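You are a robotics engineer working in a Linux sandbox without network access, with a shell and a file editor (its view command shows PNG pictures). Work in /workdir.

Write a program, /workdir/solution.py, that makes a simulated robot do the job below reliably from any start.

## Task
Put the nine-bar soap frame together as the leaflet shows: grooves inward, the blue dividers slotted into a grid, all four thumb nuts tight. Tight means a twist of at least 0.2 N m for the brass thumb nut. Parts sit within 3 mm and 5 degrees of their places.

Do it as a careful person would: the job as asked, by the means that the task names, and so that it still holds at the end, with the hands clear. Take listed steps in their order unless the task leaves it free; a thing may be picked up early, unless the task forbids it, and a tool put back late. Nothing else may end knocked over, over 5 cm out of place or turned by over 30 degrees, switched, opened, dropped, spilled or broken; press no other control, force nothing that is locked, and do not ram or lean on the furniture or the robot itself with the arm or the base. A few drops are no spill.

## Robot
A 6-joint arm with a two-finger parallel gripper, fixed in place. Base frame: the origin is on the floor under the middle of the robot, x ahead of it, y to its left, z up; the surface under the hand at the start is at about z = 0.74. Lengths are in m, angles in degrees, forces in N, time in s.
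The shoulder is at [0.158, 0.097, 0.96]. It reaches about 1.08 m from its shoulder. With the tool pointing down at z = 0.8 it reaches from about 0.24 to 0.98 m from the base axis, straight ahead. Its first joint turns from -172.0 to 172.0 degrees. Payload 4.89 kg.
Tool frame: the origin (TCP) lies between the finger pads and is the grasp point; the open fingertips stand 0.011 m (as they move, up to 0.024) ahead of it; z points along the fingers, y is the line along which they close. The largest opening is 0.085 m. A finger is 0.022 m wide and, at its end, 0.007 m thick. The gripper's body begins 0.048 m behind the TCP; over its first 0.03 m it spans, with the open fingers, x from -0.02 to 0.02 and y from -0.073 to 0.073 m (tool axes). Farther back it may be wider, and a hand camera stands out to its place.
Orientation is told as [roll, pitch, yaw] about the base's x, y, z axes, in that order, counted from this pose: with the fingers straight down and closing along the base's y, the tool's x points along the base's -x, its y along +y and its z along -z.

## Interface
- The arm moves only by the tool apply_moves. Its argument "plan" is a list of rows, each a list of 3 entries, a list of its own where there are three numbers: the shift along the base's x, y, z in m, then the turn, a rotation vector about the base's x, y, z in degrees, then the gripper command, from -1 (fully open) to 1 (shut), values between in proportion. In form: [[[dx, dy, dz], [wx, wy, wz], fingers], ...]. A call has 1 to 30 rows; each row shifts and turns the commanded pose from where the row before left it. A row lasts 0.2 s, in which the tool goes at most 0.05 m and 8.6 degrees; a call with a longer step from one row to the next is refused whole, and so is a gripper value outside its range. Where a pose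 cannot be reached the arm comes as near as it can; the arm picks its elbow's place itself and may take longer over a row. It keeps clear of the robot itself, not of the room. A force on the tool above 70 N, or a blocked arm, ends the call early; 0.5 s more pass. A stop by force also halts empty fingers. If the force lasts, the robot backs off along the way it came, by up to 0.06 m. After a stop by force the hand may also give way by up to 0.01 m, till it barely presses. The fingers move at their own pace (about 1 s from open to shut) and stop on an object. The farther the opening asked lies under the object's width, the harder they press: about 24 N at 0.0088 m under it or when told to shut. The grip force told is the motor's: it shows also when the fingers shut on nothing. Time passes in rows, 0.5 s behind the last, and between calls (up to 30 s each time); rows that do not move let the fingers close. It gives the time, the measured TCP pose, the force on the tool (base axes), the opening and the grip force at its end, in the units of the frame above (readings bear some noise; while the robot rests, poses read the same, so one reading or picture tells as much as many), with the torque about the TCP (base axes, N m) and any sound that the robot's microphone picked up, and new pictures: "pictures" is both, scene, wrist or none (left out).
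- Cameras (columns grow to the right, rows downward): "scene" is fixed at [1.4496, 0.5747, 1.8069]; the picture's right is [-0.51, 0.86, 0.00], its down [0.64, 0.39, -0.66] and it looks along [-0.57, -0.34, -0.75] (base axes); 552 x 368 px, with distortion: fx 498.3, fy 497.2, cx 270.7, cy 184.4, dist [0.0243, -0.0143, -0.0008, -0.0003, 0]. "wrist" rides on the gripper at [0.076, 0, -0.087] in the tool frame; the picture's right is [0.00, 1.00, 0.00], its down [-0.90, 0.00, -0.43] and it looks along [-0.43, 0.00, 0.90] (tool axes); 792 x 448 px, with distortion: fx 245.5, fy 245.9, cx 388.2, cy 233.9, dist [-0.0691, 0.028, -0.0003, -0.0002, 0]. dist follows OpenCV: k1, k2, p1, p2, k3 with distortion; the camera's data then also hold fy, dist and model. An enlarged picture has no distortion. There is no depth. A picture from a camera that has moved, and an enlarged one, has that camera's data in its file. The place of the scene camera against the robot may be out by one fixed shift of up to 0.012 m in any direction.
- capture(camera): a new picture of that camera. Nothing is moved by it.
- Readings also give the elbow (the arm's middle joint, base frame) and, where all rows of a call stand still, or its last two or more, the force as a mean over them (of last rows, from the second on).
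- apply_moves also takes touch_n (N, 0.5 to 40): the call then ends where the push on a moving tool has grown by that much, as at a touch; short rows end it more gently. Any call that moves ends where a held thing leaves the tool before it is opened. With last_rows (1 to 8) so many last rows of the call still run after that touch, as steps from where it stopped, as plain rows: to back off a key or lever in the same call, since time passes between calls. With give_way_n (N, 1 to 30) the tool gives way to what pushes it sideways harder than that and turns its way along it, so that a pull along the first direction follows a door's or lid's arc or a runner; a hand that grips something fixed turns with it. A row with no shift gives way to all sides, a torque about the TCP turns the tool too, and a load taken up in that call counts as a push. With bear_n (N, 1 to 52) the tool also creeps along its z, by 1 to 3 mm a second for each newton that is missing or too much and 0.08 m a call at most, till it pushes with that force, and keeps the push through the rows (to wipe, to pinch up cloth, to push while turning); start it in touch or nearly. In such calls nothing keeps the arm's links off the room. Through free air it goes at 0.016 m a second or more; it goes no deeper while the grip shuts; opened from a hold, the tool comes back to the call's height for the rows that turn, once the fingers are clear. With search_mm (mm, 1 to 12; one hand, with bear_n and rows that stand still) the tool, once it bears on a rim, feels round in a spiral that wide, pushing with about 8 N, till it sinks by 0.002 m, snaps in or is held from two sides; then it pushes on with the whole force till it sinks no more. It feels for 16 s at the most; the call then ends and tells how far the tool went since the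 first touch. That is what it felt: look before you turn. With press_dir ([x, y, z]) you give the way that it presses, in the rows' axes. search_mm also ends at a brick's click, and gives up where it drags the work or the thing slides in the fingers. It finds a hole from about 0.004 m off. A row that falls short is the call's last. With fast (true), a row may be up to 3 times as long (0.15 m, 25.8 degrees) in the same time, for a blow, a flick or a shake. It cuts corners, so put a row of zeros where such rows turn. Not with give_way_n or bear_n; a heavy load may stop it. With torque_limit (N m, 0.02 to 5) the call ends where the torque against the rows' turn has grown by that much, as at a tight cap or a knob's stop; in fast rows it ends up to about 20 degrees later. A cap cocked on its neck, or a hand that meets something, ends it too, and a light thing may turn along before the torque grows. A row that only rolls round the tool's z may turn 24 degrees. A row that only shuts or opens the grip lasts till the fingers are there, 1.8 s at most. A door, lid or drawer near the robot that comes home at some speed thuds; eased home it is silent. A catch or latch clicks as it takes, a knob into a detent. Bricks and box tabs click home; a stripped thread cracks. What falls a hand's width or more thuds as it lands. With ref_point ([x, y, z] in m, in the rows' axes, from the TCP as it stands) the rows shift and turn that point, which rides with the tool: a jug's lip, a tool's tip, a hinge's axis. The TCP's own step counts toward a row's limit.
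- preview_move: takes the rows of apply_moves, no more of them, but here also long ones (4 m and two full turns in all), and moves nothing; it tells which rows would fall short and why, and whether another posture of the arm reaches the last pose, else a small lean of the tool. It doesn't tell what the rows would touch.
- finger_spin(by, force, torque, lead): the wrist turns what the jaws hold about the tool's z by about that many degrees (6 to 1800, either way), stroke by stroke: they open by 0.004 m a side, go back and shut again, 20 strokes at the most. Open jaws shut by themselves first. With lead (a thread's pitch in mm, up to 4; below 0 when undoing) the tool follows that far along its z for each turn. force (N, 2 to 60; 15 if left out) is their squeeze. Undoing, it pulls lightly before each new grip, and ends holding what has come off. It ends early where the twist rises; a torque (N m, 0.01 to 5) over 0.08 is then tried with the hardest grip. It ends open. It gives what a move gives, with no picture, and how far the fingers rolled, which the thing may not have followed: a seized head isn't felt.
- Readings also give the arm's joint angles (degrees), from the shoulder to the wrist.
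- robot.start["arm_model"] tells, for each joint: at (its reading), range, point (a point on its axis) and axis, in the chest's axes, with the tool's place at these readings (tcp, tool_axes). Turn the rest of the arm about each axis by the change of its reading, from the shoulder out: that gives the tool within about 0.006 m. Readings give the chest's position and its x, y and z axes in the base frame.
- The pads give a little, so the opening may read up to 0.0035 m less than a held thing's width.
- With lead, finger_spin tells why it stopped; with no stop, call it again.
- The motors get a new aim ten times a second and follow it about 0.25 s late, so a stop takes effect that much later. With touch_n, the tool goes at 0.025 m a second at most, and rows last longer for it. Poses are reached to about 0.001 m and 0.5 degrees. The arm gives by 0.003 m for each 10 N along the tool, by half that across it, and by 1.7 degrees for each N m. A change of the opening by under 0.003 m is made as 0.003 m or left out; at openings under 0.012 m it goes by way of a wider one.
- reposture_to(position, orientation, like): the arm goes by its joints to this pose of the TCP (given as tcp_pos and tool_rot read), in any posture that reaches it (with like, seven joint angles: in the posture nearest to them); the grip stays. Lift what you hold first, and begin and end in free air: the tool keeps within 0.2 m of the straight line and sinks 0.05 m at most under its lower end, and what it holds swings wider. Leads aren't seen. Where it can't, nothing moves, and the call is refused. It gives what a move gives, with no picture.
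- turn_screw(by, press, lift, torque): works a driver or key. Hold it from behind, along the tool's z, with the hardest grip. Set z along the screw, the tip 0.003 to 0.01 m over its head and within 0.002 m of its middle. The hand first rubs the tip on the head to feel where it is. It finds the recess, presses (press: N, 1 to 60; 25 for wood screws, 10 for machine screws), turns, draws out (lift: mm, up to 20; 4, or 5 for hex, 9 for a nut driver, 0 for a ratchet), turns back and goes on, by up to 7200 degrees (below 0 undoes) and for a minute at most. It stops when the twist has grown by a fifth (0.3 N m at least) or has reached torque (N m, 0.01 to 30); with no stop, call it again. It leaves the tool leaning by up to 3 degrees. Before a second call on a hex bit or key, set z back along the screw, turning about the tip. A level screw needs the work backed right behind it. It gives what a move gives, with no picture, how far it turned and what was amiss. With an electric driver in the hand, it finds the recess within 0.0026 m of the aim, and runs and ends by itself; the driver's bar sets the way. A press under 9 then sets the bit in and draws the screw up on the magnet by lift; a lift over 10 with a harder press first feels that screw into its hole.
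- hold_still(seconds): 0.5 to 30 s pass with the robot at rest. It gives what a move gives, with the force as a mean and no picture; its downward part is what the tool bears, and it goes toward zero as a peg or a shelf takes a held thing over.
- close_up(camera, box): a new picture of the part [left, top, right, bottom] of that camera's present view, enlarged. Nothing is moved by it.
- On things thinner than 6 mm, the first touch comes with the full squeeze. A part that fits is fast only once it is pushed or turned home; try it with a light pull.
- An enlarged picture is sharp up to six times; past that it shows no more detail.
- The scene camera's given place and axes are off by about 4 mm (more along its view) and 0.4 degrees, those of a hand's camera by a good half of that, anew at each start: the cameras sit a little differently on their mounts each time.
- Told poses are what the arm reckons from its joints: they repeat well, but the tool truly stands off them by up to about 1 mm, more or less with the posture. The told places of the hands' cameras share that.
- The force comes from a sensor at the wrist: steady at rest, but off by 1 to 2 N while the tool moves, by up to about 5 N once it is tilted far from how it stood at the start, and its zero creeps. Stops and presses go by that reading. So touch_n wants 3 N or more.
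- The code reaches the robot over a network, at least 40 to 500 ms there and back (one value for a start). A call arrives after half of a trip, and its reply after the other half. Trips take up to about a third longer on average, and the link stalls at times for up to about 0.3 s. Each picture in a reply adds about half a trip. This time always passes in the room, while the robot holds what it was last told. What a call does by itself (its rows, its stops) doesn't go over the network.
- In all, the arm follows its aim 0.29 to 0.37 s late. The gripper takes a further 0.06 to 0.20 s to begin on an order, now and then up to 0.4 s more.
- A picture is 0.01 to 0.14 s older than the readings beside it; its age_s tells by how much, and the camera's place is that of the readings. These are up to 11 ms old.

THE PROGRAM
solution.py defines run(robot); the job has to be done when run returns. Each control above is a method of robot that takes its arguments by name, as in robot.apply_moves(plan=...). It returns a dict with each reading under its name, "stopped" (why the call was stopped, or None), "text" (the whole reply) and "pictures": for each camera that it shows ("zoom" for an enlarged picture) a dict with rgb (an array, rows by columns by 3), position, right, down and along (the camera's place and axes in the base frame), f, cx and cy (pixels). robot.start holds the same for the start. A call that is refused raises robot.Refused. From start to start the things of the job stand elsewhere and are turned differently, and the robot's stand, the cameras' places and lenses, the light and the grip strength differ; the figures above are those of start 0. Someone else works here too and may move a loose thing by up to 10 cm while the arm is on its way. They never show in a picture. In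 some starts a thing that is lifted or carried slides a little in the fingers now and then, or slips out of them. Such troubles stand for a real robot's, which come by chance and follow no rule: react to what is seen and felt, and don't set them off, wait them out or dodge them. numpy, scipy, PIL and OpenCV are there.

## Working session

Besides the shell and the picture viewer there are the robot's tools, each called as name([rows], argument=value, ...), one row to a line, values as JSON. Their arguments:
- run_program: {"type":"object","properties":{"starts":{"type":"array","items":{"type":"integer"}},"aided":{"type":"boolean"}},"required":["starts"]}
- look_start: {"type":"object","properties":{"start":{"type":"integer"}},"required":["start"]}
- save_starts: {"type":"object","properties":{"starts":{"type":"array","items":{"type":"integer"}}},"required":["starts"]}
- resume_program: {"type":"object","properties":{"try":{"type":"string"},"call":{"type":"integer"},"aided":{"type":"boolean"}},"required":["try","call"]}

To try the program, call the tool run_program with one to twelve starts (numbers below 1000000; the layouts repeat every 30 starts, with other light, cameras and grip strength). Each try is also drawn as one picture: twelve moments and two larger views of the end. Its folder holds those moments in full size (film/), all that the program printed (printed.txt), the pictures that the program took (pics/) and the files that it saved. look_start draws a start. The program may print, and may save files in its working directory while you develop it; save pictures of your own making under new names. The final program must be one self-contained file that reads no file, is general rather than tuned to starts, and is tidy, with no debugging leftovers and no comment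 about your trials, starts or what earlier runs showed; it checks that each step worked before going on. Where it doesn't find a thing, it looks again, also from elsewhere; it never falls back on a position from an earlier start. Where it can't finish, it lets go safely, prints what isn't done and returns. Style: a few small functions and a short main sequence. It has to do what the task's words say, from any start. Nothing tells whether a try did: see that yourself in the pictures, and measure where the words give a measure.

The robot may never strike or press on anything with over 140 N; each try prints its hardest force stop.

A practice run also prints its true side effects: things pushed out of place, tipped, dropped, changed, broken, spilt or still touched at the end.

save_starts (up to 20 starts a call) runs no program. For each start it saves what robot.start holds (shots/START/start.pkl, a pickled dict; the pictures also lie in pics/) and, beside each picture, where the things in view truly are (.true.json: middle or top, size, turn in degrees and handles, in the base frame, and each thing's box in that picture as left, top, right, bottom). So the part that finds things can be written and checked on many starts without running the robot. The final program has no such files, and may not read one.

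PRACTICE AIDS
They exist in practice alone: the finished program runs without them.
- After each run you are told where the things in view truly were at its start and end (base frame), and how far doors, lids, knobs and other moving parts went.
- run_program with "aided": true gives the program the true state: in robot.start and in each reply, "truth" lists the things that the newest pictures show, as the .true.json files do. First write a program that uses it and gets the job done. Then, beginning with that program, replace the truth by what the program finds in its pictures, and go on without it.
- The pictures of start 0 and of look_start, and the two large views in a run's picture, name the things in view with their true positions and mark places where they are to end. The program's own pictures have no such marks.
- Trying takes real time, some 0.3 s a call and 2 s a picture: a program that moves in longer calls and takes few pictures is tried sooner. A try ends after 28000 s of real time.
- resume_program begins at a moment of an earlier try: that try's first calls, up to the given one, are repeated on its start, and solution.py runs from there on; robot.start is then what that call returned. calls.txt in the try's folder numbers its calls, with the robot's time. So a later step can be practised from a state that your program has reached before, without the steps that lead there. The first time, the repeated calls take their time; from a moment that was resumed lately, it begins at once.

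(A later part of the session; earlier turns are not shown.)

```bash
cd /workdir/dev; cat p1_geom.py p2_shapes.py p4_arm.py p5_cam.py
```

```text
"""Assembles the nine-bar soap frame: long walls, end walls, dividers, thumb nuts.

Every part is found by fitting its known edges to camera pictures. Poses are 4x4 matrices in the
robot's base frame; a part's own frame lies in the middle of its top face, x along its length and
y toward its grooves.
"""
import re
from collections import Counter
from dataclasses import dataclass
from functools import lru_cache
from itertools import product

import cv2
import numpy as np
from scipy.ndimage import gaussian_filter1d, map_coordinates
from scipy.optimize import least_squares
from scipy.spatial import cKDTree
from scipy.spatial.transform import Rotation

MM = 0.001
TABLE_Z = 0.74
UP = np.array([0.0, 0.0, 1.0])


# ---------------------------------------------------------------- poses

def pose(position=(0, 0, 0), turn=(0, 0, 0)):
    """The pose with this position and this rotation vector in degrees."""
    matrix = np.eye(4)
    matrix[:3, :3] = Rotation.from_rotvec(turn, degrees=True).as_matrix()
    matrix[:3, 3] = position
    return matrix


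def level(x, y, z, yaw=0.0):
    return pose((x, y, z), (0, 0, yaw))


def moved(matrix, shift, turn=(0, 0, 0)):
    """The pose shifted, and turned about its own origin, along the base's axes."""
    return pose(place_of(matrix) + shift, turn) @ pose(-place_of(matrix)) @ matrix


def place_of(matrix):
    return matrix[:3, 3]


def turn_of(matrix):
    return Rotation.from_matrix(matrix[:3, :3]).as_rotvec(degrees=True)


def yaw_of(matrix):
    return np.degrees(np.arctan2(matrix[1, 0], matrix[0, 0]))


def tilt_of(matrix):
    return np.degrees(np.arccos(np.clip(abs(matrix[2, 2]), 0, 1)))


def is_level(matrix):
    return matrix[2, 2] > 0 and tilt_of(matrix) < 0.3


def carry(matrix, points):
    return np.asarray(points) @ matrix[:3, :3].T + matrix[:3, 3]


def inverse(matrix):
    return np.linalg.inv(matrix)


def unit(vectors):
    return vectors / (np.linalg.norm(vectors, axis=-1, keepdims=True) + 1e-12)


def dot(a, b):
    return np.sum(a * b, axis=-1)


def through(corners, step):
    """Points, at most a step apart, along the line through the corners."""
    corners = np.asarray(corners, float)
    return np.vstack([np.linspace(a, b, int(np.linalg.norm(b - a) / step) + 2) for a, b in zip(corners, corners[1:])])


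def wrapped(angle, period=360.0):
    return (angle + period / 2) % period - period / 2


@dataclass
class Box:
    """A solid block: the pose of its middle and its half sizes."""
    pose: np.ndarray
    half: np.ndarray

    def distance(self, points):
        beyond = np.abs(carry(inverse(self.pose), points)) - self.half
        return np.linalg.norm(np.maximum(beyond, 0), axis=-1) + np.minimum(beyond.max(axis=-1), 0)

    def surface(self, step=3 * MM):
        """A grid of points on all its faces."""
        ticks = [np.linspace(-half, half, int(2 * half / step) + 2) for half in self.half]
        faces = [np.meshgrid(*ticks[:axis], ticks[axis][[0, -1]], *ticks[axis + 1:]) for axis in range(3)]
        return carry(self.pose, np.vstack([np.stack(face, axis=-1).reshape(-1, 3) for face in faces]))

    def turned(self, turn):
        """The same block with its axes named anew, after this turn."""
        return Box(self.pose @ pose(turn=turn), np.abs(Rotation.from_rotvec(turn, degrees=True).inv().apply(self.half)))

    def hides(self, eye, points):
        """Which of the points lie behind the block, seen from the eye."""
        back = inverse(self.pose)
        start = carry(back, eye)
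        ray = carry(back, points) - start + 1e-12
        ends = np.stack([(-self.half - start) / ray, (self.half - start) / ray])
        enter, leave = ends.min(axis=0).max(axis=-1), ends.max(axis=0).min(axis=-1)
        return (enter < leave) & (leave > 0) & (enter < 1 - 4 * MM / np.linalg.norm(ray, axis=-1))


def block(frame, xs, ys, zs):
    """The block that spans these ranges, in mm, along the axes of the frame."""
    spans = np.array([xs, ys, zs]) * MM
    return Box(frame @ pose(spans.mean(axis=1)), np.abs(spans[:, 1] - spans[:, 0]) / 2)


# ---------------------------------------------------------------- the parts of the kit (mm)

STUDS = [(x, y) for x in (-131, 131) for y in (-88, 88)]
STUD_HEIGHT, THREAD, PITCH = 62, 6.5, 1.0
TIGHT, TIGHT_ENOUGH = 0.35, 0.21  # N m: the twist aimed at, and the least that will do with a weak grip
GRIP_LEVER = 0.0098  # m: the twist that each newton of grip passes to a nut without slipping
TURNED_UP = 0.45  # A face that looks upward by this much is lit well enough to stand out.
BRIGHT, DARK = (0.33, 0.34, 0.33), (-0.33, -0.34, -0.33)
PALE_BLUE, BLUE, BRASS, PINK = (-0.25, 0.25, 1.0), (-1.0, 0.0, 1.0), (0.8, 0.5, -1.0), (1.0, -2.0, 1.0)


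def edge(a, b, rounding=0.0, face=UP):
    """Sample rows [point, direction, outward, face normal, rounding] of the edge from a to b.

    The face lies to the left of the edge, seen along its normal from outside.
    """
    a, b = np.array(a, float), np.array(b, float)
    count = max(4, int(np.linalg.norm(b - a) / 3))
    along = unit(b - a)
    points = a + np.linspace(0, 1, count + 2)[1:-1, None] * (b - a)
    rest = np.concatenate([along, np.cross(along, face), face, [rounding * MM]])
    return np.hstack([points * MM, np.tile(rest, (count, 1))])


def outline(corners, rounding=0.0):
    """The edges of a top face with these corners, given anticlockwise."""
    return np.vstack([edge((*a, 0), (*b, 0), rounding) for a, b in zip(corners, corners[1:] + corners[:1])])


def circle(centre, radius, count, rounding=0.0, hole=False, face=UP):
    angles = np.linspace(0, 2 * np.pi, count, endpoint=False)
    spokes = np.stack([np.cos(angles), np.sin(angles), 0 * angles], axis=1)
    outward = -spokes if hole else spokes
    return np.hstack([(centre + radius * spokes) * MM, np.cross(face, outward), outward,
                      np.tile([*face, rounding * MM], (count, 1))])


def strip_top(left, right, left_rounding, right_rounding):
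    """The edges of a stretch of a divider's top between two chamfered ends."""
    return np.vstack([edge((left + 2, -1.5, 0), (right - 2, -1.5, 0), 0.2),
                      edge((right - 2, 1.5, 0), (left + 2, 1.5, 0), 0.2),
                      edge((right, -1.5, 0), (right, 1.5, 0), right_rounding),
                      edge((left, 1.5, 0), (left, -1.5, 0), left_rounding)])


def rectangle(left, right, width):
    return [(left, -width / 2), (right, -width / 2), (right, width / 2), (left, width / 2)]


def grooved(length, width, grooves):
    """The corners of a wall's top, with grooves (middle, width, depth) in its +y side."""
    corners = rectangle(-length / 2, length / 2, width)
    for middle, wide, deep in sorted(grooves + [(-m, w, d) for m, w, d in grooves], reverse=True):
        corners[-1:-1] = [(middle + wide / 2, width / 2), (middle + wide / 2, width / 2 - deep),
                          (middle - wide / 2, width / 2 - deep), (middle - wide / 2, width / 2)]
    return corners


def edges_at(face, edges):
    """The edge samples of a top face, moved to a face with this pose."""
    return np.hstack([carry(face, edges[:, :3]), *(edges[:, k:k + 3] @ face[:3, :3].T for k in (3, 6, 9)), edges[:, 12:]])


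def sides(length, width, height, slots=(), turn=90):
    """The edges of both broad faces. Slots are cut from the top, or with a turn of -90 from the bottom."""
    face = pose((0, 0, -height * MM / 2), (turn, 0, 0)) @ pose((0, 0, width * MM / 2))
    edges = outline(grooved(length, height, list(slots)), 0.3)
    return np.vstack([edges_at(level(0, 0, 0, yaw) @ face, edges) for yaw in (0, 180)])


def nut_face(boss):
    """The rim and the bore of a thumb nut, from a side on which its middle stands out by this much."""
    return np.vstack([circle((0, 0, -boss), 12.7, 48, 1.4), circle((0, 0, 0), 3.3, 24, hole=True)])


@dataclass(eq=False)
class Shape:
    """A kind of part.

    Each of its colours weighs the channels so that it may be brighter than what borders it. rest is the
    height of its top as it waits on the table, and entry how far it goes down from first meeting the frame.
    """
    name: str
    size: tuple
    colours: tuple
    edges: np.ndarray
    rest: float
    seats: list = ()
    entry: float = 0.0


def opposite_seats(x, y, z, yaw):
    return [level(0, 0, 0, side) @ level(x * MM, y * MM, z * MM, yaw) for side in (0, 180)]


BASE = Shape("frame base", (290, 200, 16), (DARK,),
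             np.vstack([outline(rectangle(-145, 145, 200), 1.0),
                        *(circle((x, y, STUD_HEIGHT), 2.0, 16, hole=True) for x, y in STUDS)]), 16)
LONG_WALL = Shape("long wall", (290, 20, 50), (BRIGHT,),
                  np.vstack([outline(grooved(290, 20, [(112.5, 16.5, 5), (35, 4.6, 4)]), 0.4),
                             *(circle((x, 0, 0), 3.75, 16, hole=True) for x in (-131, 131)), sides(290, 20, 50)]),
                  50, opposite_seats(0, -88, 50, 0), 62)
END_WALL = Shape("end wall", (164, 15, 50), (BRIGHT,),
                 np.vstack([outline(grooved(164, 15, [(26, 4.6, 4)]), 0.4), sides(164, 15, 50)]),
                 50, opposite_seats(112.5, 0, 50, 90), 50)
LONG_DIVIDER = Shape("long divider", (216, 3, 64), (PALE_BLUE, BLUE),
                     np.vstack([strip_top(-108, -37.3, 3, 2.2), strip_top(-32.7, 32.7, 2.2, 2.2),
                                strip_top(37.3, 108, 2.2, 3), sides(216, 3, 64, [(35, 4.6, 32)])]),
                     72, opposite_seats(0, -26, 64, 0), 50)
SHORT_DIVIDER = Shape("short divider", (162, 3, 64), (PALE_BLUE, BLUE),
                      np.vstack([strip_top(-81, 81, 3, 3), sides(162, 3, 64, [(26, 4.6, 32)], -90)]),
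                      72, opposite_seats(35, 0, 64, 90), 64)
NUT = Shape("thumb nut", (26, 26, 16), (BRASS, BRIGHT),
            np.vstack([nut_face(0), edges_at(pose((0, 0, -16 * MM), (0, 180, 0)), nut_face(6))]),
            16, [level(x * MM, y * MM, 66 * MM) for x, y in STUDS], 12)
LEAFLET_FOOT = Shape("leaflet's foot", (420, 2, 2), (BRIGHT,), edge((-210, 0, 0), (210, 0, 0)), 0)
LEAFLET = Shape("leaflet", (500, 297, 2), (), None, 0)
HOLDER = Shape("divider holder", (140, 132, 24), (), None, 24)
LEAFLET_SLOPE, SOAP_HEIGHT = 63, 60

WALLS, DIVIDERS = (LONG_WALL, END_WALL), (LONG_DIVIDER, SHORT_DIVIDER)
KIT = (*WALLS, *DIVIDERS, NUT)


@dataclass(eq=False)
class Part:
    """A thing of the kit.

    While it is held, grip is its pose in the tool's frame, width what it measures between the fingers, and home
    the pose it was taken from; square tells whether it stood level in them. Once fitted, seat is its pose on the base.
    """
    shape: Shape
    pose: np.ndarray
    grip: np.ndarray = None
    width: float = 0.0
    home: np.ndarray = None
    square: bool = False
    seat: np.ndarray = None
    tight: bool = False

    def box(self):
        length, width, height = self.shape.size
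        return block(self.pose, (-length / 2, length / 2), (-width / 2, width / 2), (-height, 0))

    def middle(self):
        return place_of(self.box().pose)

    def shows_a_face(self):
        return (self.shape.edges[:, 9:12] @ self.pose[2, :3]).max() > (0.99 if self.shape is NUT else TURNED_UP)

    def flipped(self, turn):
        """The part as it would be, turned about its middle."""
        middle = pose((0, 0, -self.shape.size[2] * MM / 2))
        return Part(self.shape, self.pose @ middle @ pose(turn=turn) @ inverse(middle))

    def corners(self, margin, heights=(0,)):
        """The corners of its top face, widened by the margin, at these heights over it (mm)."""
        xs, ys = ((-size / 2 - margin, size / 2 + margin) for size in self.shape.size[:2])
        return carry(self.pose, np.array(list(product(xs, ys, heights))) * MM)
# ---------------------------------------------------------------- the arm

POINTING_DOWN = pose(turn=(0, 180, 0))
UPPER_ARM, FOREARM, WRIST_ASIDE, WRIST_AHEAD, HAND_LENGTH = 0.425, 0.392, 0.134, 0.1, 0.242
LINK_RADIUS, ROLL_RANGE = 0.042, 169
CLEAR_Z, LOW_LOOK_Z, OVER_LEAFLET_Z = 0.845, 0.9, 1.08
FELL_SHORT = "it fell short"


def hand_down(position, yaw, lean=(0, 0, 0)):
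    """The tool's pose with the fingers down, leant by a rotation vector and then turned by yaw."""
    return level(*position, yaw) @ pose(turn=lean) @ POINTING_DOWN


def yaw_and_lean(tool):
    lean = unit(np.cross(-UP, tool[:3, 2])) * tilt_of(tool)
    yaw = yaw_of(pose(turn=-lean) @ tool @ POINTING_DOWN)
    return yaw, carry(level(0, 0, 0, -yaw), lean)


@dataclass
class Posture:
    """How the arm stands for a pose of the tool."""
    slack: float
    swing: float
    roll: float
    links: np.ndarray

    def is_possible(self):
        return 5 * MM < self.slack < 0.62 and abs(self.swing) < 165 and abs(self.roll) < ROLL_RANGE


class Arm:
    """Moves the robot and keeps its last readings."""

    def __init__(self, robot):
        self.robot, self.reply = robot, robot.start
        self.shoulder = np.add(robot.start["chest position"], robot.start["arm_model"]["point"][0])
        self.aim, self.opening, self.strength = self.tool, 0.03, 0.0

    @property
    def tool(self):
        turn = Rotation.from_euler("xyz", self.reply["tool_rot"], degrees=True).as_rotvec(degrees=True)
        return pose(self.reply["tcp_pos"], turn) @ POINTING_DOWN

    @property
    def width(self):
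        return self.reply["grip_width"]

    def posture(self, tool):
        """The reach left over, the first and last joint's angles, and points along the forearm and wrist."""
        ahead, fingers = tool[:3, 2], tool[:3, 1]
        centre = place_of(tool) - HAND_LENGTH * ahead
        x, y, _ = centre - self.shoulder
        swing = np.arctan2(y, x) - np.arcsin(min(WRIST_ASIDE / np.hypot(x, y), 1))
        aside = np.array([-np.sin(swing), np.cos(swing), 0])
        outward = unit(np.cross(ahead, aside))
        knee = centre - WRIST_AHEAD * outward
        hinge = knee - WRIST_ASIDE * aside
        span = np.linalg.norm(hinge - self.shoulder)
        line = (hinge - self.shoulder) / span
        foot = (span ** 2 + UPPER_ARM ** 2 - FOREARM ** 2) / (2 * span)
        elbow = self.shoulder + foot * line + np.sqrt(max(UPPER_ARM ** 2 - foot ** 2, 0)) * np.cross(line, aside)
        roll = np.arctan2(fingers @ outward, fingers @ np.cross(outward, ahead))
        links = through([elbow, hinge, knee - 0.15 * aside, knee, centre, centre + 0.14 * ahead], 0.02)
        return Posture(UPPER_ARM + FOREARM - span, np.degrees(swing), np.degrees(roll), links)

    def drawn_in(self, tool, slack=10 * MM):
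        """The pose, drawn toward the shoulder till the arm has this much reach left over."""
        while self.posture(tool).slack < slack:
            tool = moved(tool, 2 * MM * unit((self.shoulder - place_of(tool)) * (1, 1, 0)))
        return tool

    def within_reach(self, tool):
        """The pose, drawn in and turned as far as the arm needs."""
        tool = self.drawn_in(tool)
        roll = self.posture(tool).roll
        return tool @ pose(turn=(0, 0, np.clip(roll, -ROLL_RANGE, ROLL_RANGE) - roll))

    def path(self, start, goal, step=0.04):
        """Poses along a line, as straight as the arm reaches; the hand turns the way that its last joint allows."""
        ends = []
        for tool in (start, goal):
            (yaw, lean), posture = yaw_and_lean(tool), self.posture(tool)
            free_yaw = posture.swing - posture.roll
            ends.append(np.array([*place_of(tool), free_yaw + wrapped(yaw - free_yaw), *lean]))
        change = ends[1] - ends[0]
        count = max(np.linalg.norm(change[:3]) / step, (abs(change[3]) + np.linalg.norm(change[4:])) / 8)
        between = [hand_down(v[:3], v[3], v[4:]) for v in np.linspace(*ends, int(count) + 2)[1:-1]]
        return [*(self.drawn_in(tool, 2 * MM) for tool in between), goal]

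    def follow(self, poses, openings=None, **options):
        """Goes through the poses, with these openings of the fingers. Returns why it stopped early, or None."""
        rows = []
        for goal, self.opening in zip(poses, openings or len(poses) * [self.opening]):
            shift, turn = place_of(goal) - place_of(self.aim), turn_of(goal @ inverse(self.aim))
            count = int(max(np.linalg.norm(shift) / 0.049, np.linalg.norm(turn) / 8.5)) + 1
            shift, turn = np.round(shift / count, 4), np.round(turn / count, 2)
            rows += count * [[shift.tolist(), turn.tolist(), float(np.clip(1 - self.opening / 0.0425, -1, 1))]]
            self.aim = moved(self.aim, count * shift, count * turn)
        for first in range(0, len(rows), 30):
            self.reply = self.robot.apply_moves(plan=rows[first:first + 30], **options)
            self.strength = max(self.strength, self.reply["gripper_force"])
            if self.reply["stopped"]:
                self.aim = self.tool
                return self.reply["stopped"]
        return None

    def move(self, *goals, step=0.04, **options):
        """Goes from goal to goal. Returns why it did not get to the last, or None."""
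        poses = [self.aim]
        for goal in goals:
            poses += self.path(poses[-1], goal, step)
        stopped = self.follow(poses[1:] + 2 * poses[-1:], **options)
        off = change_of(inverse(self.aim) @ self.tool)
        if np.linalg.norm(off[:3]) > 4 or np.linalg.norm(off[3:]) > 2:
            self.aim, stopped = self.tool, stopped or FELL_SHORT
            note('SHORT', off)  #DBG
        return stopped

    def settle(self, goal, tolerance=(0.2, 0.2, 1.0, 0.11, 0.11, 0.11)):
        """Brings the tool to the goal within the tolerance (mm and degrees, in its own axes).

        The motors make no step under 1 mm or half a degree, and so each move ends a little off, by
        chance. An axis that is off is stepped away and back till it lands well; the others stay put.
        """
        self.move(goal)
        for attempt in range(24):
            off = change_of(inverse(goal) @ self.tool)
            wrong = np.abs(off) > np.multiply(tolerance, 1 + attempt / 24)
            if not wrong.any():
                break
            aim = self.aim @ nudge(-0.3 * off * wrong)
            away = aim @ nudge(np.multiply(wrong, (2, 2, -2, 1.1, 1.1, 1.1)) * (1 + attempt * 0.13 % 0.5))
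            self.follow([moved(away, 4 * MM * wrong[4] * UP), aim, aim, aim])
        note('settle', attempt, off)  #DBG

    def set_opening(self, opening):
        self.opening = opening
        return self.follow([self.aim])

    def rise_to(self, height, step=0.04):
        """Goes up to this height: straight, as far as the arm reaches."""
        way = max(height - self.aim[2, 3], 0)
        rises = [*np.linspace(0, way, int(way / step) + 2)[1:], way, way]
        self.follow([self.within_reach(moved(self.aim, rise * UP)) for rise in rises])

    def press(self, force, **options):
        """Pushes along the fingers with this force. Returns how far the tool sank."""
        start = self.tool[2, 3]
        first = self.tool  #DBG
        self.follow(20 * [self.aim], bear_n=force, **options)
        self.aim = self.tool
        note('press', change_of(inverse(first) @ self.tool), self.reply['ft_force'], self.reply['stopped'], self.reply['text'].split('chest axes')[-1][55:])  #DBG
        return start - self.tool[2, 3]

    def spin(self, degrees, torque):
        """Screws on what stands between the fingers. Returns the twist at which it stopped, in N m, or 0."""
        self.reply = self.robot.finger_spin(by=degrees, force=50, torque=torque, lead=PITCH)
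        self.aim, self.opening = self.tool, self.width
        note('spin', self.reply['fingers rolled'], self.reply['strokes'], self.reply['stopped'], self.reply['tcp_pos'], self.reply['tool_rot'], self.width)  #DBG
        why = self.reply["stopped"] or ""
        slipped_at = re.search(r"([\d.]+) N m", why)
        return torque if "torque asked" in why else float(slipped_at[1]) if slipped_at else 0.0


# ---------------------------------------------------------------- the hand's camera

class Eye:
    """The camera on the hand, with the correction of its mount."""

    def __init__(self, arm):
        self.arm, self.mount = arm, np.eye(4)
        self.picture = arm.robot.start["pictures"]["wrist"]
        self.seat = inverse(arm.tool) @ View(self.picture).told

    def tool_in(self, view):
        return view.told @ inverse(self.seat)

    def look(self, points=None):
        """An enlarged picture of these points, or of all that lies ahead of the fingers."""
        height, width = self.picture["rgb"].shape[:2]
        box = np.array([0, 0, width, 0.8 * height])
        if points is not None:
            plain = View(self.picture, self.mount)
            plain.told = self.arm.tool @ self.seat
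            pixels = plain.pixels(points)
            low, high = np.clip([pixels.min(axis=0) - 12, pixels.max(axis=0) + 12], box[:2], box[2:])
            size = np.maximum(high - low, (width / 6, height / 6))
            corner = np.clip((low + high - size) / 2, 0, (width, height) - size)
            box = np.concatenate([corner, corner + size])
        reply = self.arm.robot.close_up(camera="wrist", box=[int(v) for v in box])
        view = View(reply["pictures"]["zoom"], self.mount)
        # The camera's told place is not quite in step with the tool's; what counts is the tool's.
        view.told = moved(view.told, place_of(self.arm.tool) - place_of(self.tool_in(view)))
        view.blockers = hand_blocks(self.tool_in(view), self.arm.width)
        return view


def hand_blocks(tool, opening):
    """Blocks that cover the gripper."""
    gap, tip = opening / MM / 2, 25
    blocks = [block(tool, (-24, 24), (-75, 75), (-75, -45))]
    for side in (-1, 1):
        blocks += [block(tool, (-13, 13), (side * (gap - 1), side * (gap + 11)), (-20, tip)),
                   block(tool, (-21, 21), (side * min(gap - 1, 12), side * (gap + 42)), (-45, -14))]
    return blocks
```

```bash
cd /workdir/dev; cat p6_plan.py p3b_fallen.py; cat build.py x_log.py x_drop.py fake.py
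```

```text
# ---------------------------------------------------------------- choosing a grasp

LIFT = 0.065
PAD, PLAY = 11, 6  # mm: half the width of a finger, and the room between an open finger and the part
MOST_LEAN, MOST_LEAN_AT_REST = 72, 62


def fingertip(gap):
    """How far (mm) the fingertips stand ahead of the TCP when each is this far from the middle."""
    return np.sqrt(57 ** 2 - (gap - 5) ** 2) - 32.5


@lru_cache
def hand_points(opening):
    """Points on the outside of the gripper and its camera, in the tool's frame."""
    gap = opening / MM / 2
    tip = fingertip(gap)
    finger = through([(PAD, gap, tip), (PAD, gap + 7, tip), (PAD, gap + 13, tip - 37), (20, gap + 31, tip - 48),
                      (20, gap + 31, tip - 58), (20, 68, -75), (38, 45, -95)], 4)
    outline = np.vstack([finger, through([(20, gap + 13, -48), (20, 0, -48), (38, 0, -85)], 6)])
    camera = list(product(range(56, 100, 8), range(-32, 40, 8), [-72]))
    return np.vstack([camera, *(outline * (x, y, 1) for x in (-1, -0.5, 0, 0.5, 1) for y in (-1, 1))]) * MM


def backed(tool, distance):
    return tool @ pose((0, 0, -distance))


def lean_of(tool):
    return np.degrees(np.arccos(np.clip(-tool[2, 2], -1, 1)))


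def aligned(part):
    """How shut fingers hold a part that has this pose in the tool's frame: centred, and flat between the pads."""
    if part.shape is NUT:
        part = part.flipped((0, 0, np.degrees(np.arctan2(-part.pose[1, 0], part.pose[1, 1]))))
    if part.shape in WALLS and part.pose[2, 2] > 0.3:
        part = part.flipped((0, 180, 0))
    axis = np.abs(part.pose[1, :3]).argmax()
    turn = np.degrees(np.cross(part.pose[:3, axis] * np.sign(part.pose[1, axis]), (0, 1, 0)))
    return pose(part.middle() * (1, 0, 1), turn) @ pose(-part.middle()) @ part.pose


@dataclass
class Grasp:
    """Takes a block from its top by its y sides: shifted along it, leant across it by tip and along it by rake.

    A tipped grasp hooks the block's upper edge, and the closing fingers roll the block into line with them.
    """
    box: Box
    along: float
    tip: float
    rake: float

    def lean(self):
        tip, rake = np.radians([self.tip, self.rake])
        backward = np.sin(rake), -np.cos(rake) * np.sin(tip), np.cos(rake) * np.cos(tip)
        return np.degrees(np.arccos(np.clip(self.box.pose[2, :3] @ backward, -1, 1)))

    def effort(self):
        return 0.65 * abs(self.tip) + 0.35 * self.lean() + 0.2 * abs(self.along)

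    def width(self):
        return 2 * self.box.half[1]

    def hooked_edge(self):
        return self.box.pose @ pose(self.box.half * (0, np.copysign(1, self.tip), 1) + (self.along * MM, 0, 0))

    def hand(self):
        """The tool's pose and its opening."""
        _, width, height = 2 * self.box.half / MM
        angles = np.radians(np.abs([self.tip, self.rake]))
        (cos_tip, cos_rake), (sin_tip, sin_rake) = np.cos(angles), np.sin(angles)
        depth = min(31 - 0.3 * abs(self.tip), (height - 3) * cos_tip - (width + PLAY + 7 * cos_tip) * sin_tip)
        gap = ((width + PLAY + depth * sin_tip) / cos_tip + PLAY) / 2
        pads = np.array([0, -np.copysign(gap - PLAY, self.tip), PAD * (cos_rake + sin_rake) - depth]) * MM
        tool = self.hooked_edge() @ pose(turn=(self.tip, 0, 0)) @ pose(pads, (0, self.rake, 0)) @ POINTING_DOWN
        return backed(tool, (fingertip(gap) - PAD) * MM), 2 * gap * MM

    def grip(self, part, tool):
        """The pose that the part gets in the frame of this tool."""
        edge = self.hooked_edge()
        return aligned(Part(part.shape, inverse(tool) @ edge @ pose(turn=(self.tip, 0, 0)) @ inverse(edge) @ part.pose))


def grasps_of(part):
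    """The ways to take a part as it lies: a nut across its diameter, a bar by its faces or by its edges."""
    if part.shape is NUT:
        (x, y, _), tilt = part.pose[:3, 2], tilt_of(part.pose)
        yaws = np.degrees(np.arctan2(y, x)) + (np.arange(0, 360, 15) if tilt < 8 else np.array([0, 180]))
        half = part.box().half + 5 * MM * np.sin(np.radians(tilt)) * UP
        return [Grasp(Box(level(*part.middle(), yaw), half), along, 0, rake)
                for yaw, along, rake in product(yaws, (0,) if tilt < 8 else (-8, 0, 8), range(-60, 61, 5))]
    grasps = []
    for roll, yaw in product((0, 90, 180, -90), (0, 180)):
        box = part.box().turned((roll, 0, 0)).turned((0, 0, yaw))
        by_faces, faces_up = roll % 180 == 0, box.pose[2, 2] > 0.8
        alongs, tips, rakes = range(-45, 46, 15), [0], range(-48, 49, 6)
        if by_faces and part.shape in DIVIDERS:
            alongs = (-15, 50, -55) if part.shape is LONG_DIVIDER else (0, -52, 52)
            tips, rakes = ([0], range(-21, 22, 3)) if faces_up else (range(-50, 51, 5), [0])
        elif by_faces and faces_up:
            tips, rakes = range(-44, 45, 4), range(-30, 31, 6)
        grasps += [Grasp(box, *choice) for choice in product(alongs, tips, rakes)]
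    return [grasp for grasp in grasps if grasp.lean() < MOST_LEAN]


def stances(shape):
    """The poses in which a part can rest on the origin, each with a price for the steps that then remain.

    A regrasp turns a part by a quarter: a wall from flat to on end to upright, a nut from upside down to
    its side, where it is let go just over the table, to upright. A divider that lies flat on a narrow ledge
    can be scooped up by its faces.
    """
    on_end, flat = [(0, 90, 0), (0, -90, 0)], [(90, 0, 0), (-90, 0, 0)]
    nearer, farther = (on_end, flat) if shape in WALLS else (on_end, [(0, 180, 0)]) if shape is NUT else (flat, [])
    half, found = np.multiply(shape.size, MM / 2), []
    for price, turns in ((0, [(0, 0, 0)]), (100, nearer), (200, farther)):
        drop = 3.4 * MM * (shape is NUT and price == 100)
        found += [(price, pose((np.abs(pose(turn=turn)[2, :3]) @ half + drop) * UP, turn) @ pose(half * UP))
                  for turn in turns]
    return found


def outlook(stances, grip, opening):
    """The price of the best of the stances into which a part can be brought with this grip."""
    tools = [(price, place @ inverse(grip)) for price, place in stances]
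    return min((price + 0.35 * lean_of(tool) for price, tool in tools
                if lean_of(tool) < MOST_LEAN_AT_REST and carry(tool, hand_points(opening))[:, 2].min() > 0),
               default=np.inf)


@dataclass
class Obstacles:
    """A tree of points on the things to keep away from, and the base, which like the table may be all but touched."""
    tree: cKDTree
    base: Box

    def room(self, arm, tool, opening):
        """How far the hand and the wrist keep from them."""
        hand, links = carry(tool, hand_points(opening)), arm.posture(tool).links
        return min(self.tree.query(hand, distance_upper_bound=0.02)[0].min(),
                   3 * min(hand[:, 2].min() - TABLE_Z, self.base.distance(hand).min()),
                   self.tree.query(links, distance_upper_bound=0.07)[0].min() - LINK_RADIUS - 5 * MM)


def tightness(arm, tool, opening, part, obstacles):
    """The price of bringing the open hand in to this pose, round the part."""
    tools = [backed(tool, distance) for distance in (0, 0.015, 0.035, LIFT)]
    if not all(arm.posture(tool).is_possible() for tool in tools):
        return np.inf
    if part.shape is not NUT and part.box().distance(carry(tool, hand_points(opening))).min() < 3 * MM:
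        return np.inf
    room = min(obstacles.room(arm, tool, opening) for tool in tools) / MM
    tightness.room = room  #DBG
    return 0.5 * max(12 - room, 0) + 10 * max(6 - room, 0) if room > 1.5 else np.inf


def best_grasp(arm, part, obstacles, surcharge):
    """The price of the cheapest grasp, with what has to follow it and the surcharge on its grip; and that grasp."""
    least, best, rests = np.inf, None, stances(part.shape)
    for grasp in sorted(grasps_of(part), key=Grasp.effort):
        if grasp.effort() >= least:
            break
        tool, opening = grasp.hand()
        grip = grasp.grip(part, tool)
        price = grasp.effort() + outlook(rests, grip, grasp.width() + 2 * PLAY * MM)
        if price < least:
            price += tightness(arm, tool, opening, part, obstacles)
        if price < least and (price := price + surcharge(grip)) < least:
            least, best = price, grasp
            best.room, best.cost = tightness.room, price  #DBG
    return least, best


# ---------------------------------------------------------------- parts that lie any way

def poses_from(places, axes):
    poses = np.tile(np.eye(4), (len(places), 1, 1))
    poses[:, :3, :3], poses[:, :3, 3] = axes, places
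    return poses


def contrast(views, shape, poses, every=4):
    """For each of the poses: how clearly the views show the upper faces of the shape there, from -1 to 1."""
    points, outward, face = (shape.edges[::every, k:k + 3] @ poses[:, :3, :3].transpose(0, 2, 1) for k in (0, 6, 9))
    upper, total = face[..., 2] > TURNED_UP, 0
    for view in views:
        grey = view.image @ np.float32(shape.colours[0])
        inner, outer = (map_coordinates(grey, view.pixels(poses[:, None, :3, 3] + points + step * outward).T[::-1],
                                        order=1, mode="nearest").T for step in (-1.5 * MM, 1.5 * MM))
        total = total + (inner - outer) / (np.abs(inner - outer) + 15)
    return np.sum(total * upper, axis=1) / np.maximum(upper.sum(axis=1), 1) / len(views)


def line_in_space(views, view, line):
    """The pose of a straight edge that one view shows as if it lay level: where the other views agree most."""
    eye, ends = place_of(view.pose), carry(line.pose, [(-0.06, 0, 0), (0.06, 0, 0)])
    heights = np.array([(z - rise, z + rise) for z in np.arange(TABLE_Z, TABLE_Z + 0.125, 4 * MM)
                        for rise in np.arange(-0.03, 0.031, 3 * MM)])
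    ends = eye + (ends - eye) * ((heights - eye[2]) / (ends[:, 2] - eye[2]))[..., None]
    along = unit(ends[:, 1] - ends[:, 0])
    inward = unit(np.cross(UP, along))
    poses = poses_from(ends.mean(axis=1), np.stack([along, inward, np.cross(along, inward)], axis=-1))
    return poses[contrast(views, line.shape, poses, 2).argmax()]


def bar_at_line(views, shape, line):
    """The wall or divider that has one of its long upper edges on this line, and its contrast."""
    _, width, height = np.multiply(shape.size, MM)
    corners = np.array(list(product([0], (-width / 2, width / 2), (-height, 0))))
    poses = []
    for roll in (pose(turn=(angle, 0, 0)) for angle in range(-150, 151, 6) if not 0 < abs(angle) < 30):
        corner = max(carry(roll, corners), key=lambda corner: corner[2] - 2 * corner[1])
        poses += [line @ pose((shift, 0, 0) - corner) @ roll for shift in np.arange(-0.06, 0.061, 3 * MM)]
    scores = contrast(views, shape, np.array(poses))
    return scores.max(), Part(shape, poses[scores.argmax()])


def fit_freely(views, part, others):
    """Fits a part that lies any way. How a standing divider leans can't be told from its narrow top."""
    on_edge = part.shape in DIVIDERS and abs(part.pose[2, 1]) < TURNED_UP
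    match = fit(views, [part], (5, 5, 5, 0.01 if on_edge else 8, 4, 4), 5 * MM, others)
    return match.min() + contrast(views, part.shape, part.pose[None], 1)[0]


def stray_bar(views, shape, centre, half, known):
    """A wall or divider that lies any way, found by the long straight edges that no known thing explains; or None."""
    length = 0.8 * shape.size[0]
    line = Shape("edge", (length, 2, 2), shape.colours, edge((-length / 2, 0, 0), (length / 2, 0, 0)), 0)
    known = [part.box() for part in known]
    masks, guesses = [Box(box.pose, box.half + 2 * MM) for box in known], []
    for view in views:
        for _, seen in search([view], line, centre, half, 2 * MM, others=masks, yaws=np.arange(0, 360, 1.5), most=10):
            guesses.append(bar_at_line(views, shape, line_in_space(views, view, seen)))
    guesses = sorted(guesses, key=lambda guess: -guess[0])[:10] + search(views, shape, centre, half, 2 * MM, most=4)
    best, least = None, 1.2
    for _, part in guesses:
        score, points = fit_freely(views, part, known), part.box().surface(8 * MM)
        is_free = all(box.distance(points).min() > -6 * MM and part.box().distance(place_of(box.pose)) > 0
                      for box in known)
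        if score > least and is_free and points[:, 2].min() > TABLE_Z - 5 * MM:
            best, least = part, score
    note('stray', shape.name, round(least, 2), best and (best.middle(), turn_of(best.pose)))  #DBG
    return best


def brass_in(view, known):
    """For each pixel: how yellow it is, and how red. Known nuts and those in the leaflet count as grey."""
    image = cv2.GaussianBlur(view.image, (0, 0), 1) * view.image.mean() / np.median(view.image, axis=(0, 1))
    for part in (part for part in known if part.shape in (NUT, LEAFLET)):
        corners = view.pixels(part.corners(2, (2, -part.shape.size[2])))
        cv2.fillConvexPoly(image, cv2.convexHull(np.int32(corners)), (0, 0, 0))
    return image @ np.float32([-1, 2, -1]), image @ np.float32([1, 0, -1])


def brass_spot(views, centre, half, known):
    """The point, at any height, where the views show the most brass; or None."""
    brass = [np.clip(np.minimum(*brass_in(view, known)) / 20 - 0.75, 0, 1) for view in views]
    best, least = None, 0.15
    for z in np.arange(TABLE_Z + 0.01, TABLE_Z + 0.1, 8 * MM):
        points = grid_about(centre, half, 3 * MM, z)
        seen = [cv2.remap(image, np.float32(view.pixels(points)), None, cv2.INTER_NEAREST)
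                for view, image in zip(views, brass)]
        share = cv2.blur(np.mean(seen, axis=0), (9, 9))
        if share.max() > least:
            best, least = points[np.unravel_index(share.argmax(), share.shape)], share.max()
    return best


def nut_by_outline(views, spot, known):
    """The nut whose outline, in all the views, fits the patch of brass at this spot."""
    fan, reaches = circle((0, 0, 0), 1, 24)[:, 6:8].T, {}
    for view in views:
        yellow, red = brass_in(view, known)
        patches = cv2.connectedComponents(np.uint8((red > 22) & (yellow > 0.16 * red)))[1].T
        if len(pixels := np.argwhere(patches)):
            nearest = pixels[np.linalg.norm(pixels - view.pixels(spot), axis=1).argmin()]
            reaches[view] = (np.argwhere(patches == patches[tuple(nearest)]) @ fan).max(axis=0)
    rims = np.vstack([circle((0, 0, z), radius, 24)[:, :3] for z, radius in ((7.5, 13), (-1.5, 13), (-8, 6))])

    def misfit(change):
        points = carry(pose(spot + change[:3] * MM, (*change[3:], 0)), rims)
        return np.concatenate([(view.pixels(points) @ fan).max(axis=0) - reach for view, reach in reaches.items()])

    starts = [(0, 0, 0, *(tilt * way)) for tilt in (40, 90, 150) for way in fan.T[::4]]
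    best = min((least_squares(misfit, start, loss="cauchy") for start in starts), key=lambda found: found.cost)
    note('outline', round(best.cost), best.x)  #DBG
    return Part(NUT, pose(spot + best.x[:3] * MM, (*best.x[3:], 0)) @ pose((0, 0, 8 * MM)))


def stray_nut(views, centre, half, known):
    """A thumb nut that lies any way, or None. Its upper face tells which way up it is; on its side, its outline."""
    if (spot := brass_spot(views, centre, half, known)) is None:
        return None
    outlined = nut_by_outline(views, spot, known)
    for start in (pose(spot + 3 * MM * UP), outlined.pose):
        ways = [Part(NUT, start), Part(NUT, start @ pose((0, 0, -10 * MM), (0, 180, 0)))]
        matches = [fit(views, [way], (5, 5, 5, 0.01, 0.01, 0.01), 5 * MM, [part.box() for part in known]).mean()
                   for way in ways]
        note('stray nut', spot, np.array(matches))  #DBG
        if max(matches) > 0.75:
            return ways[np.argmax(matches)]
    return outlined


def stray_part(views, shape, centre, half, known):
    return stray_nut(views, centre, half, known) if shape is NUT else stray_bar(views, shape, centre, half, known)


def come_to_rest(part):
    """Sets a part that was found to lie nearly flat on the table or on the base exactly so."""
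    points, middle = part.corners(0, (0, -part.shape.size[2])), part.middle()
    axis = np.abs(part.pose[2, :3]).argmax()
    turn = np.degrees(np.cross(part.pose[:3, axis] * np.sign(part.pose[2, axis]), UP))
    for floor in (TABLE_Z, TABLE_Z + BASE.rest * MM):
        motion = pose((*middle[:2], floor + part.shape.size[axis] * MM / 2), turn) @ pose(-middle)
        if np.linalg.norm(carry(motion, points) - points, axis=1).max() < 3.5 * MM:
            part.pose = motion @ part.pose


import glob,sys,os
d=os.path.dirname(os.path.abspath(__file__))
src=''.join(open(f).read() for f in sorted(glob.glob(d+'/p[0-9]*.py'))).rstrip('\n')+'\n'
if len(sys.argv)==1: src=''.join(l for l in src.splitlines(True) if '#DBG' not in l)
for extra in sys.argv[1:]: src+='\n\n'+open(os.path.join(d,extra)).read()
compile(src,'solution.py','exec')
open(d+'/../solution.py','w').write(src); print(len(src.splitlines()),'lines')
import time as _time
np.set_printoptions(precision=2, suppress=True, linewidth=200, legacy='1.25')
_log = open('log.txt', 'w'); _calls = open('replies.txt', 'w'); _n = [0]
def note(*a): print('[%d]' % _n[0], *a, file=_log, flush=True)
def show(T): return '%s yaw %.2f' % (np.round(place_of(T) * 1000, 1), yaw_of(T))
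class _Logged:
    def __init__(self, robot):
        self._r = robot; self.start = robot.start; self.Refused = robot.Refused; self._last = robot.start; self._known = []; self._truth(robot.start, True)
    def _truth(self, r, quiet=False):
        th = r.get('truth')
        if not th: return
        th = th if isinstance(th, list) else th['things']; l = self._last
        R = Rotation.from_euler('xyz', l['tool_rot'], degrees=True).as_matrix() @ np.diag([-1, 1, -1])
        for t in th:
            c = np.array(t['centre']); rel = (c - l['tcp_pos']) @ R * 1000
            if l['gripper_force'] > 5 and l['grip_width'] > .001 and np.linalg.norm(rel) < 70 and abs(rel[1]) < 4 and 'base' not in t['name']:
                note('  TRUE held', t['name'], 'top', np.round(rel - (0, 0, t['size'][2] * 500), 0), 'tilt', t['tilt'], 'tool', l['tool_rot'], 'z', t['foot_top_z'])
            elif not any(k[0] == t['name'] and np.linalg.norm(k[1] - c) < .003 for k in self._known):
                self._known.append((t['name'], c))
                if not quiet: note('  TRUE new', t['name'], t['centre'], t['yaw'], 'tilt', t['tilt'], t['foot_top_z'])
    def __getattr__(self, name):
        def call(**k):
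            r = getattr(self._r, name)(**k); _n[0] += 1
            print('[%d]' % _n[0], name, {a: b for a, b in k.items() if a != 'plan'}, len(k.get('plan', ())), 'cpu %.0f' % _time.process_time(), r['text'].replace('\n', ' | '), file=_calls, flush=True)
            if 'tcp_pos' in r: self._last = r
            if r.get('stopped') and 'as much as was asked' not in r['stopped'] and name != 'finger_spin': note('STOP', r['stopped'][:160], r.get('tcp_pos'), r.get('grip_width'))
            if 'sound' in r['text'].lower() or 'thud' in r['text']: note('SOUND', [x for x in r['text'].split('\n') if 'sound' in x.lower() or 'thud' in x])
            self._truth(r)
            return r
        return call
_run = run
def run(robot): _run(_Logged(robot))
import os, pickle
def _pack(v): return dict(image=v.image.astype(np.uint8), told=v.told, mount=v.mount, focal=v.focal, centre=v.centre, blockers=[(b.pose, b.half) for b in v.blockers])
def _parts(ps): return [(p.shape.name, p.pose, None if p.seat is None else [s is p.seat for s in p.shape.seats].index(True)) for p in ps]
def _drop(bench, shape, rng, k, spy):
    arm = bench.arm
    seat = get_ready(bench, shape); part = bench.held
    goal = arm.within_reach(moved(bench.seat_pose(shape, seat), (shape.entry * MM + 0.02) * UP) @ inverse(part.grip))
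    follow = arm.follow
    def cut(poses, **o):
        n = int(rng.integers(0, len(poses) - 1)); poses = (poses + 3 * poses[-1:])[:n + 3]
        follow(poses, n * [0] + 3 * [(shape.size[1] + 3) * MM]); return 'dropped'
    arm.follow = cut
    try: bench.travel(goal)
    except Trouble: pass
    del arm.follow
    arm.robot.hold_still(seconds=1.0)
    bench.held = None; at = place_of(arm.tool); arm.opening = 0
    arm.rise_to(OVER_LEAFLET_Z)
    swing = arm.posture(hand_down(at, 0)).swing
    out = dict(shape=shape.name, at=at, wide=[], near=[], close=[], truth={}, frame=_parts(bench.frame), loose=_parts(bench.loose), leaflet=_parts(bench.leaflet), holder=_parts(bench.holder), soap=bench.soap, shoulder=arm.shoulder)
    for yaw in (90, 0, -90):
        bench.travel(arm.within_reach(hand_down((*at[:2], OVER_LEAFLET_Z), swing + yaw)))
        out['wide'].append(_pack(bench.look()))
        for t in spy['truth']: out['truth'][t['name'], tuple(t['centre'])] = t
        new = [t for t in out['truth'].values() if shape.name in t['name'] and all(np.linalg.norm(np.array(t['centre']) - c) > .004 for c in spy['old'])
               and all(np.linalg.norm(np.array(t['centre'])[:2] - place_of(p.pose)[:2]) > .004 for p in bench.loose + bench.fitted)]
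        if shape is not NUT: out['near'].append(_pack(bench.look(np.array([(at[0] + x, at[1] + y, .76) for x in (-.2, .2) for y in (-.2, .2)]))))
        if new:
            c = np.array(new[0]['centre']); r = shape.size[0] * MM * .55 + .01
            out['close'].append(_pack(bench.look(np.array([c + (x, y, 0) for x in (-r, r) for y in (-r, r)]))))
    out['new'] = new
    spy['old'] += [np.array(t['centre']) for t in new]
    note('DROP', k, shape.name, 'at', at, [(t['centre'], t['yaw'], t['tilt'], t['foot_top_z']) for t in new])
    pickle.dump(out, open(f'drop{k}.pkl', 'wb'))
def run(robot):
    import re as _re
    s = int(_re.search(r'start(\d+)', os.getcwd())[1]) if 'start' in os.getcwd() else int(abs(robot.start['tcp_pos'][0]) * 1e4)
    note('cwd', os.getcwd(), s)
    robot = _Logged(robot); spy = dict(truth=[], old=[]); rng = np.random.default_rng(s + 5)
    tr = robot._truth
    def truth(r, quiet=False):
        th = r.get('truth')
        if th: spy['truth'] = th if isinstance(th, list) else th['things']
        tr(r, quiet)
    robot._truth = truth
    bench = Bench(robot); bench.survey()
    key = round(robot.start['tcp_pos'][0], 3)
    built = ROLES.get(key, 0); k = 0
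    for shape in KIT[:built]:
        try: complete(bench, shape)
        except Trouble as t: note('GAVE UP', t); return
    for shape in {0: KIT[:2], 1: KIT[1:2], 2: KIT[2:4], 3: KIT[3:4]}[built] + (NUT,):
        for _ in range(min(len(bench.waiting(shape)), 3)):
            try:
                if shape is not NUT and shape is not KIT[built]:
                    bench.seat_pose = lambda shape, seat: bench.base.pose @ seat
                _drop(bench, shape, rng, k, spy); k += 1
            except Trouble as t:
                note('TROUBLE', t); bench.held = None; bench.arm.set_opening(.04); bench.arm.rise_to(1.0)
                bench.loose = [p for p in bench.loose if p is not spy.get('p')]
ROLES = {0.458: 0, 0.374: 0, 0.465: 0, 0.373: 1, 0.436: 1, 0.457: 1, 0.551: 2, 0.483: 2, 0.524: 2, 0.544: 3, 0.571: 3, -0.057: 2}
import sys; sys.path.insert(0,'..')
import lib; from lib import *; from truthlib import *
from multiprocessing import Pool
NAMES={'long wall':LONG_WALL,'end wall':END_WALL,'long divider strip':LONG_DIVIDER,'short divider strip':SHORT_DIVIDER,'brass thumb nut':NUT,'frame base':BASE}
LEAF={1:(.759,-.294,173),4:(.789,-.287,173),6:(.788,-.346,-179),7:(.829,-.302,-176),9:(.884,-.478,180)}
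class Fake:
    class Refused(Exception): pass
    def __init__(s,k):
        s.start=start(k); s.r=dict(s.start); s.T=Arm(s).tool; s.t=0; s.worst={}; s.bench=None; s.calls=0
    def reply(s,stopped=None,**k):
        s.calls+=1
        return dict(tcp_pos=place_of(s.T).copy(),tool_rot=Rotation.from_matrix((s.T@POINTING_DOWN)[:3,:3]).as_euler('xyz',degrees=True),grip_width=s.w,stopped=stopped,gripper_force=0,ft_force=0,wrist_torque=0,**k)
    def rec(s,key,v,tag):
        if v<s.worst.get(key,(9,))[0]: s.worst[key]=(v,tag)
    def apply_moves(s,plan,**o):
        assert 1<=len(plan)<=30
        b=s.bench; fn=[f.name for f in __import__('traceback').extract_stack()]; tag=[f for f in fn if f in('approach','pick','take','hover','set_down','inspect','screw_down','survey','press_home','level_in_hand','lower_wall','lower_divider','lower_nut','let_go','withdraw','start_afresh','complete')][-1]
        for sh,tu,g in plan:
            assert np.linalg.norm(sh)<=.05 and np.linalg.norm(tu)<=8.6,(sh,tu)
            s.T=moved(s.T,sh,tu); s.t+=.2
            s.w=.0425*(1-g)
            if g==1 and (b.held or tag=='take'): s.w=b.held.width if b.held else s.part.width
            p=b.arm.posture(s.T); s.rec('slack',p.slack,tag); s.rec('roll',(172-abs(p.roll))/1000,tag)
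            pts=carry(s.T,hand_points(s.w))
            if s.leaf:
                s.rec('leaf',s.leaf.distance(pts).min(),tag); s.rec('leaflink',s.leaf.distance(p.links).min()-LINK_RADIUS,tag)
            if b.held:
                h=Part(b.held.shape,s.T@b.held.grip); hp=h.corners(0,(0,-h.shape.size[2])); hp=np.vstack([through([hp[i],hp[j]],.01) for i,j in((1,5),(3,7),(1,3),(5,7))])
                if s.leaf: s.rec('leafheld',s.leaf.distance(hp).min(),tag+' '+h.shape.name)
                for o_ in b.loose: s.rec('held-loose',o_.box().distance(hp).min(),tag+' '+h.shape.name)
                if 'travel' in fn:
                    for o_ in b.fitted: s.rec('held-fitted',o_.box().distance(hp).min(),tag+' '+h.shape.name)
            if 'travel' in fn:
                for o_ in b.loose+b.fitted: s.rec('hand',o_.box().distance(pts).min(),tag)
        s.t+=.9
        return s.reply()
    def finger_spin(s,**k): s.w=.039; s.w=.039; return s.reply('rose to the torque asked',**{'fingers rolled':0,'strokes':0})
    def capture(s,camera): return s.start
    def close_up(s,camera,box):
        assert box[2]>box[0] and box[3]>box[1] and min(box)>=0 and box[2]<=792 and box[3]<=448,box
        c=s.T@s.bench.eye.seat; s.t+=.3
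        return {'pictures':{'zoom':dict(rgb=np.zeros((8,8,3)),position=c[:3,3],right=c[:3,0],down=c[:3,1],along=c[:3,2],f=300,cx=4,cy=4)}}
def job(k):
    th=things(k); R=Fake(k); out=[]
    def parts(shape): return [Part(shape,level(*t['centre'][:2],TABLE_Z+shape.rest*MM,t['yaw'])) for t in th if NAMES.get(t['name']) is shape]
    L=[(*t['centre'][:2],t['yaw']) for t in th if t['name']=='leaflet'] or ([LEAF[k]] if k in LEAF else [])
    face=pose(turn=(LEAFLET_SLOPE,0,0))@pose((0,LEAFLET.size[1]*MM/2,0))
    leaf=[Part(LEAFLET,level(x,y,TABLE_Z,yaw)@pose((0,-.0965,0))@face) for x,y,yaw in L]; R.leaf=leaf[0].box() if leaf else None
    lib.fit=lib.match_of=lambda *a,**k:np.ones(2); lib.mottle=lambda *a:0; lib.find_leaflet=lambda *a:leaf; lib.soap_points=lambda *a:np.zeros((0,3))
    lib.search=lambda views,shape,*a,**k:[(1,p) for p in parts(shape)]
    def note(*a):
        if a[0]=='approach' and (n.append(0) or len(n)%2): out.append('%s%s'%(a[1][0]+a[1].split()[1][0],'' if not any(a[2]) or 'div' in a[1] and not a[2][2] and a[2][0] in (0,-15) else str(a[2]).replace(' ','')+a[3].replace('room ','r').replace(' cost ','c')))
        if a[0] in('dragged','  high'): out.append(str(a[:2]))
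    n=[]
    lib.note=note; lib.print=lambda *a:None if 'together' in a[0] else out.append(' '.join(map(str,a))[:80])
    B=lib.Bench; pk=lib.take
    def bench(r): R.bench=B(r); R.w=.03; return R.bench
    def pick(b,part,g): R.part=part; pk(b,part,g)
    lib.Bench=bench; lib.take=pick
    try: lib.run(R)
    finally: lib.Bench=B; lib.take=pk
    return '%d t=%.0f n=%d %s\n      %s'%(k,R.t,R.calls,' '.join(out)[:330],' '.join('%s %.0f(%s)'%(a,v/MM,t) for a,(v,t) in R.worst.items() if v<{'slack':.003,'roll':.002}.get(a,.008)))
if __name__=='__main__':
    for o in Pool(2).imap(job,[int(a) for a in sys.argv[1:]] or range(30)): print(o.rstrip(),flush=True)
```

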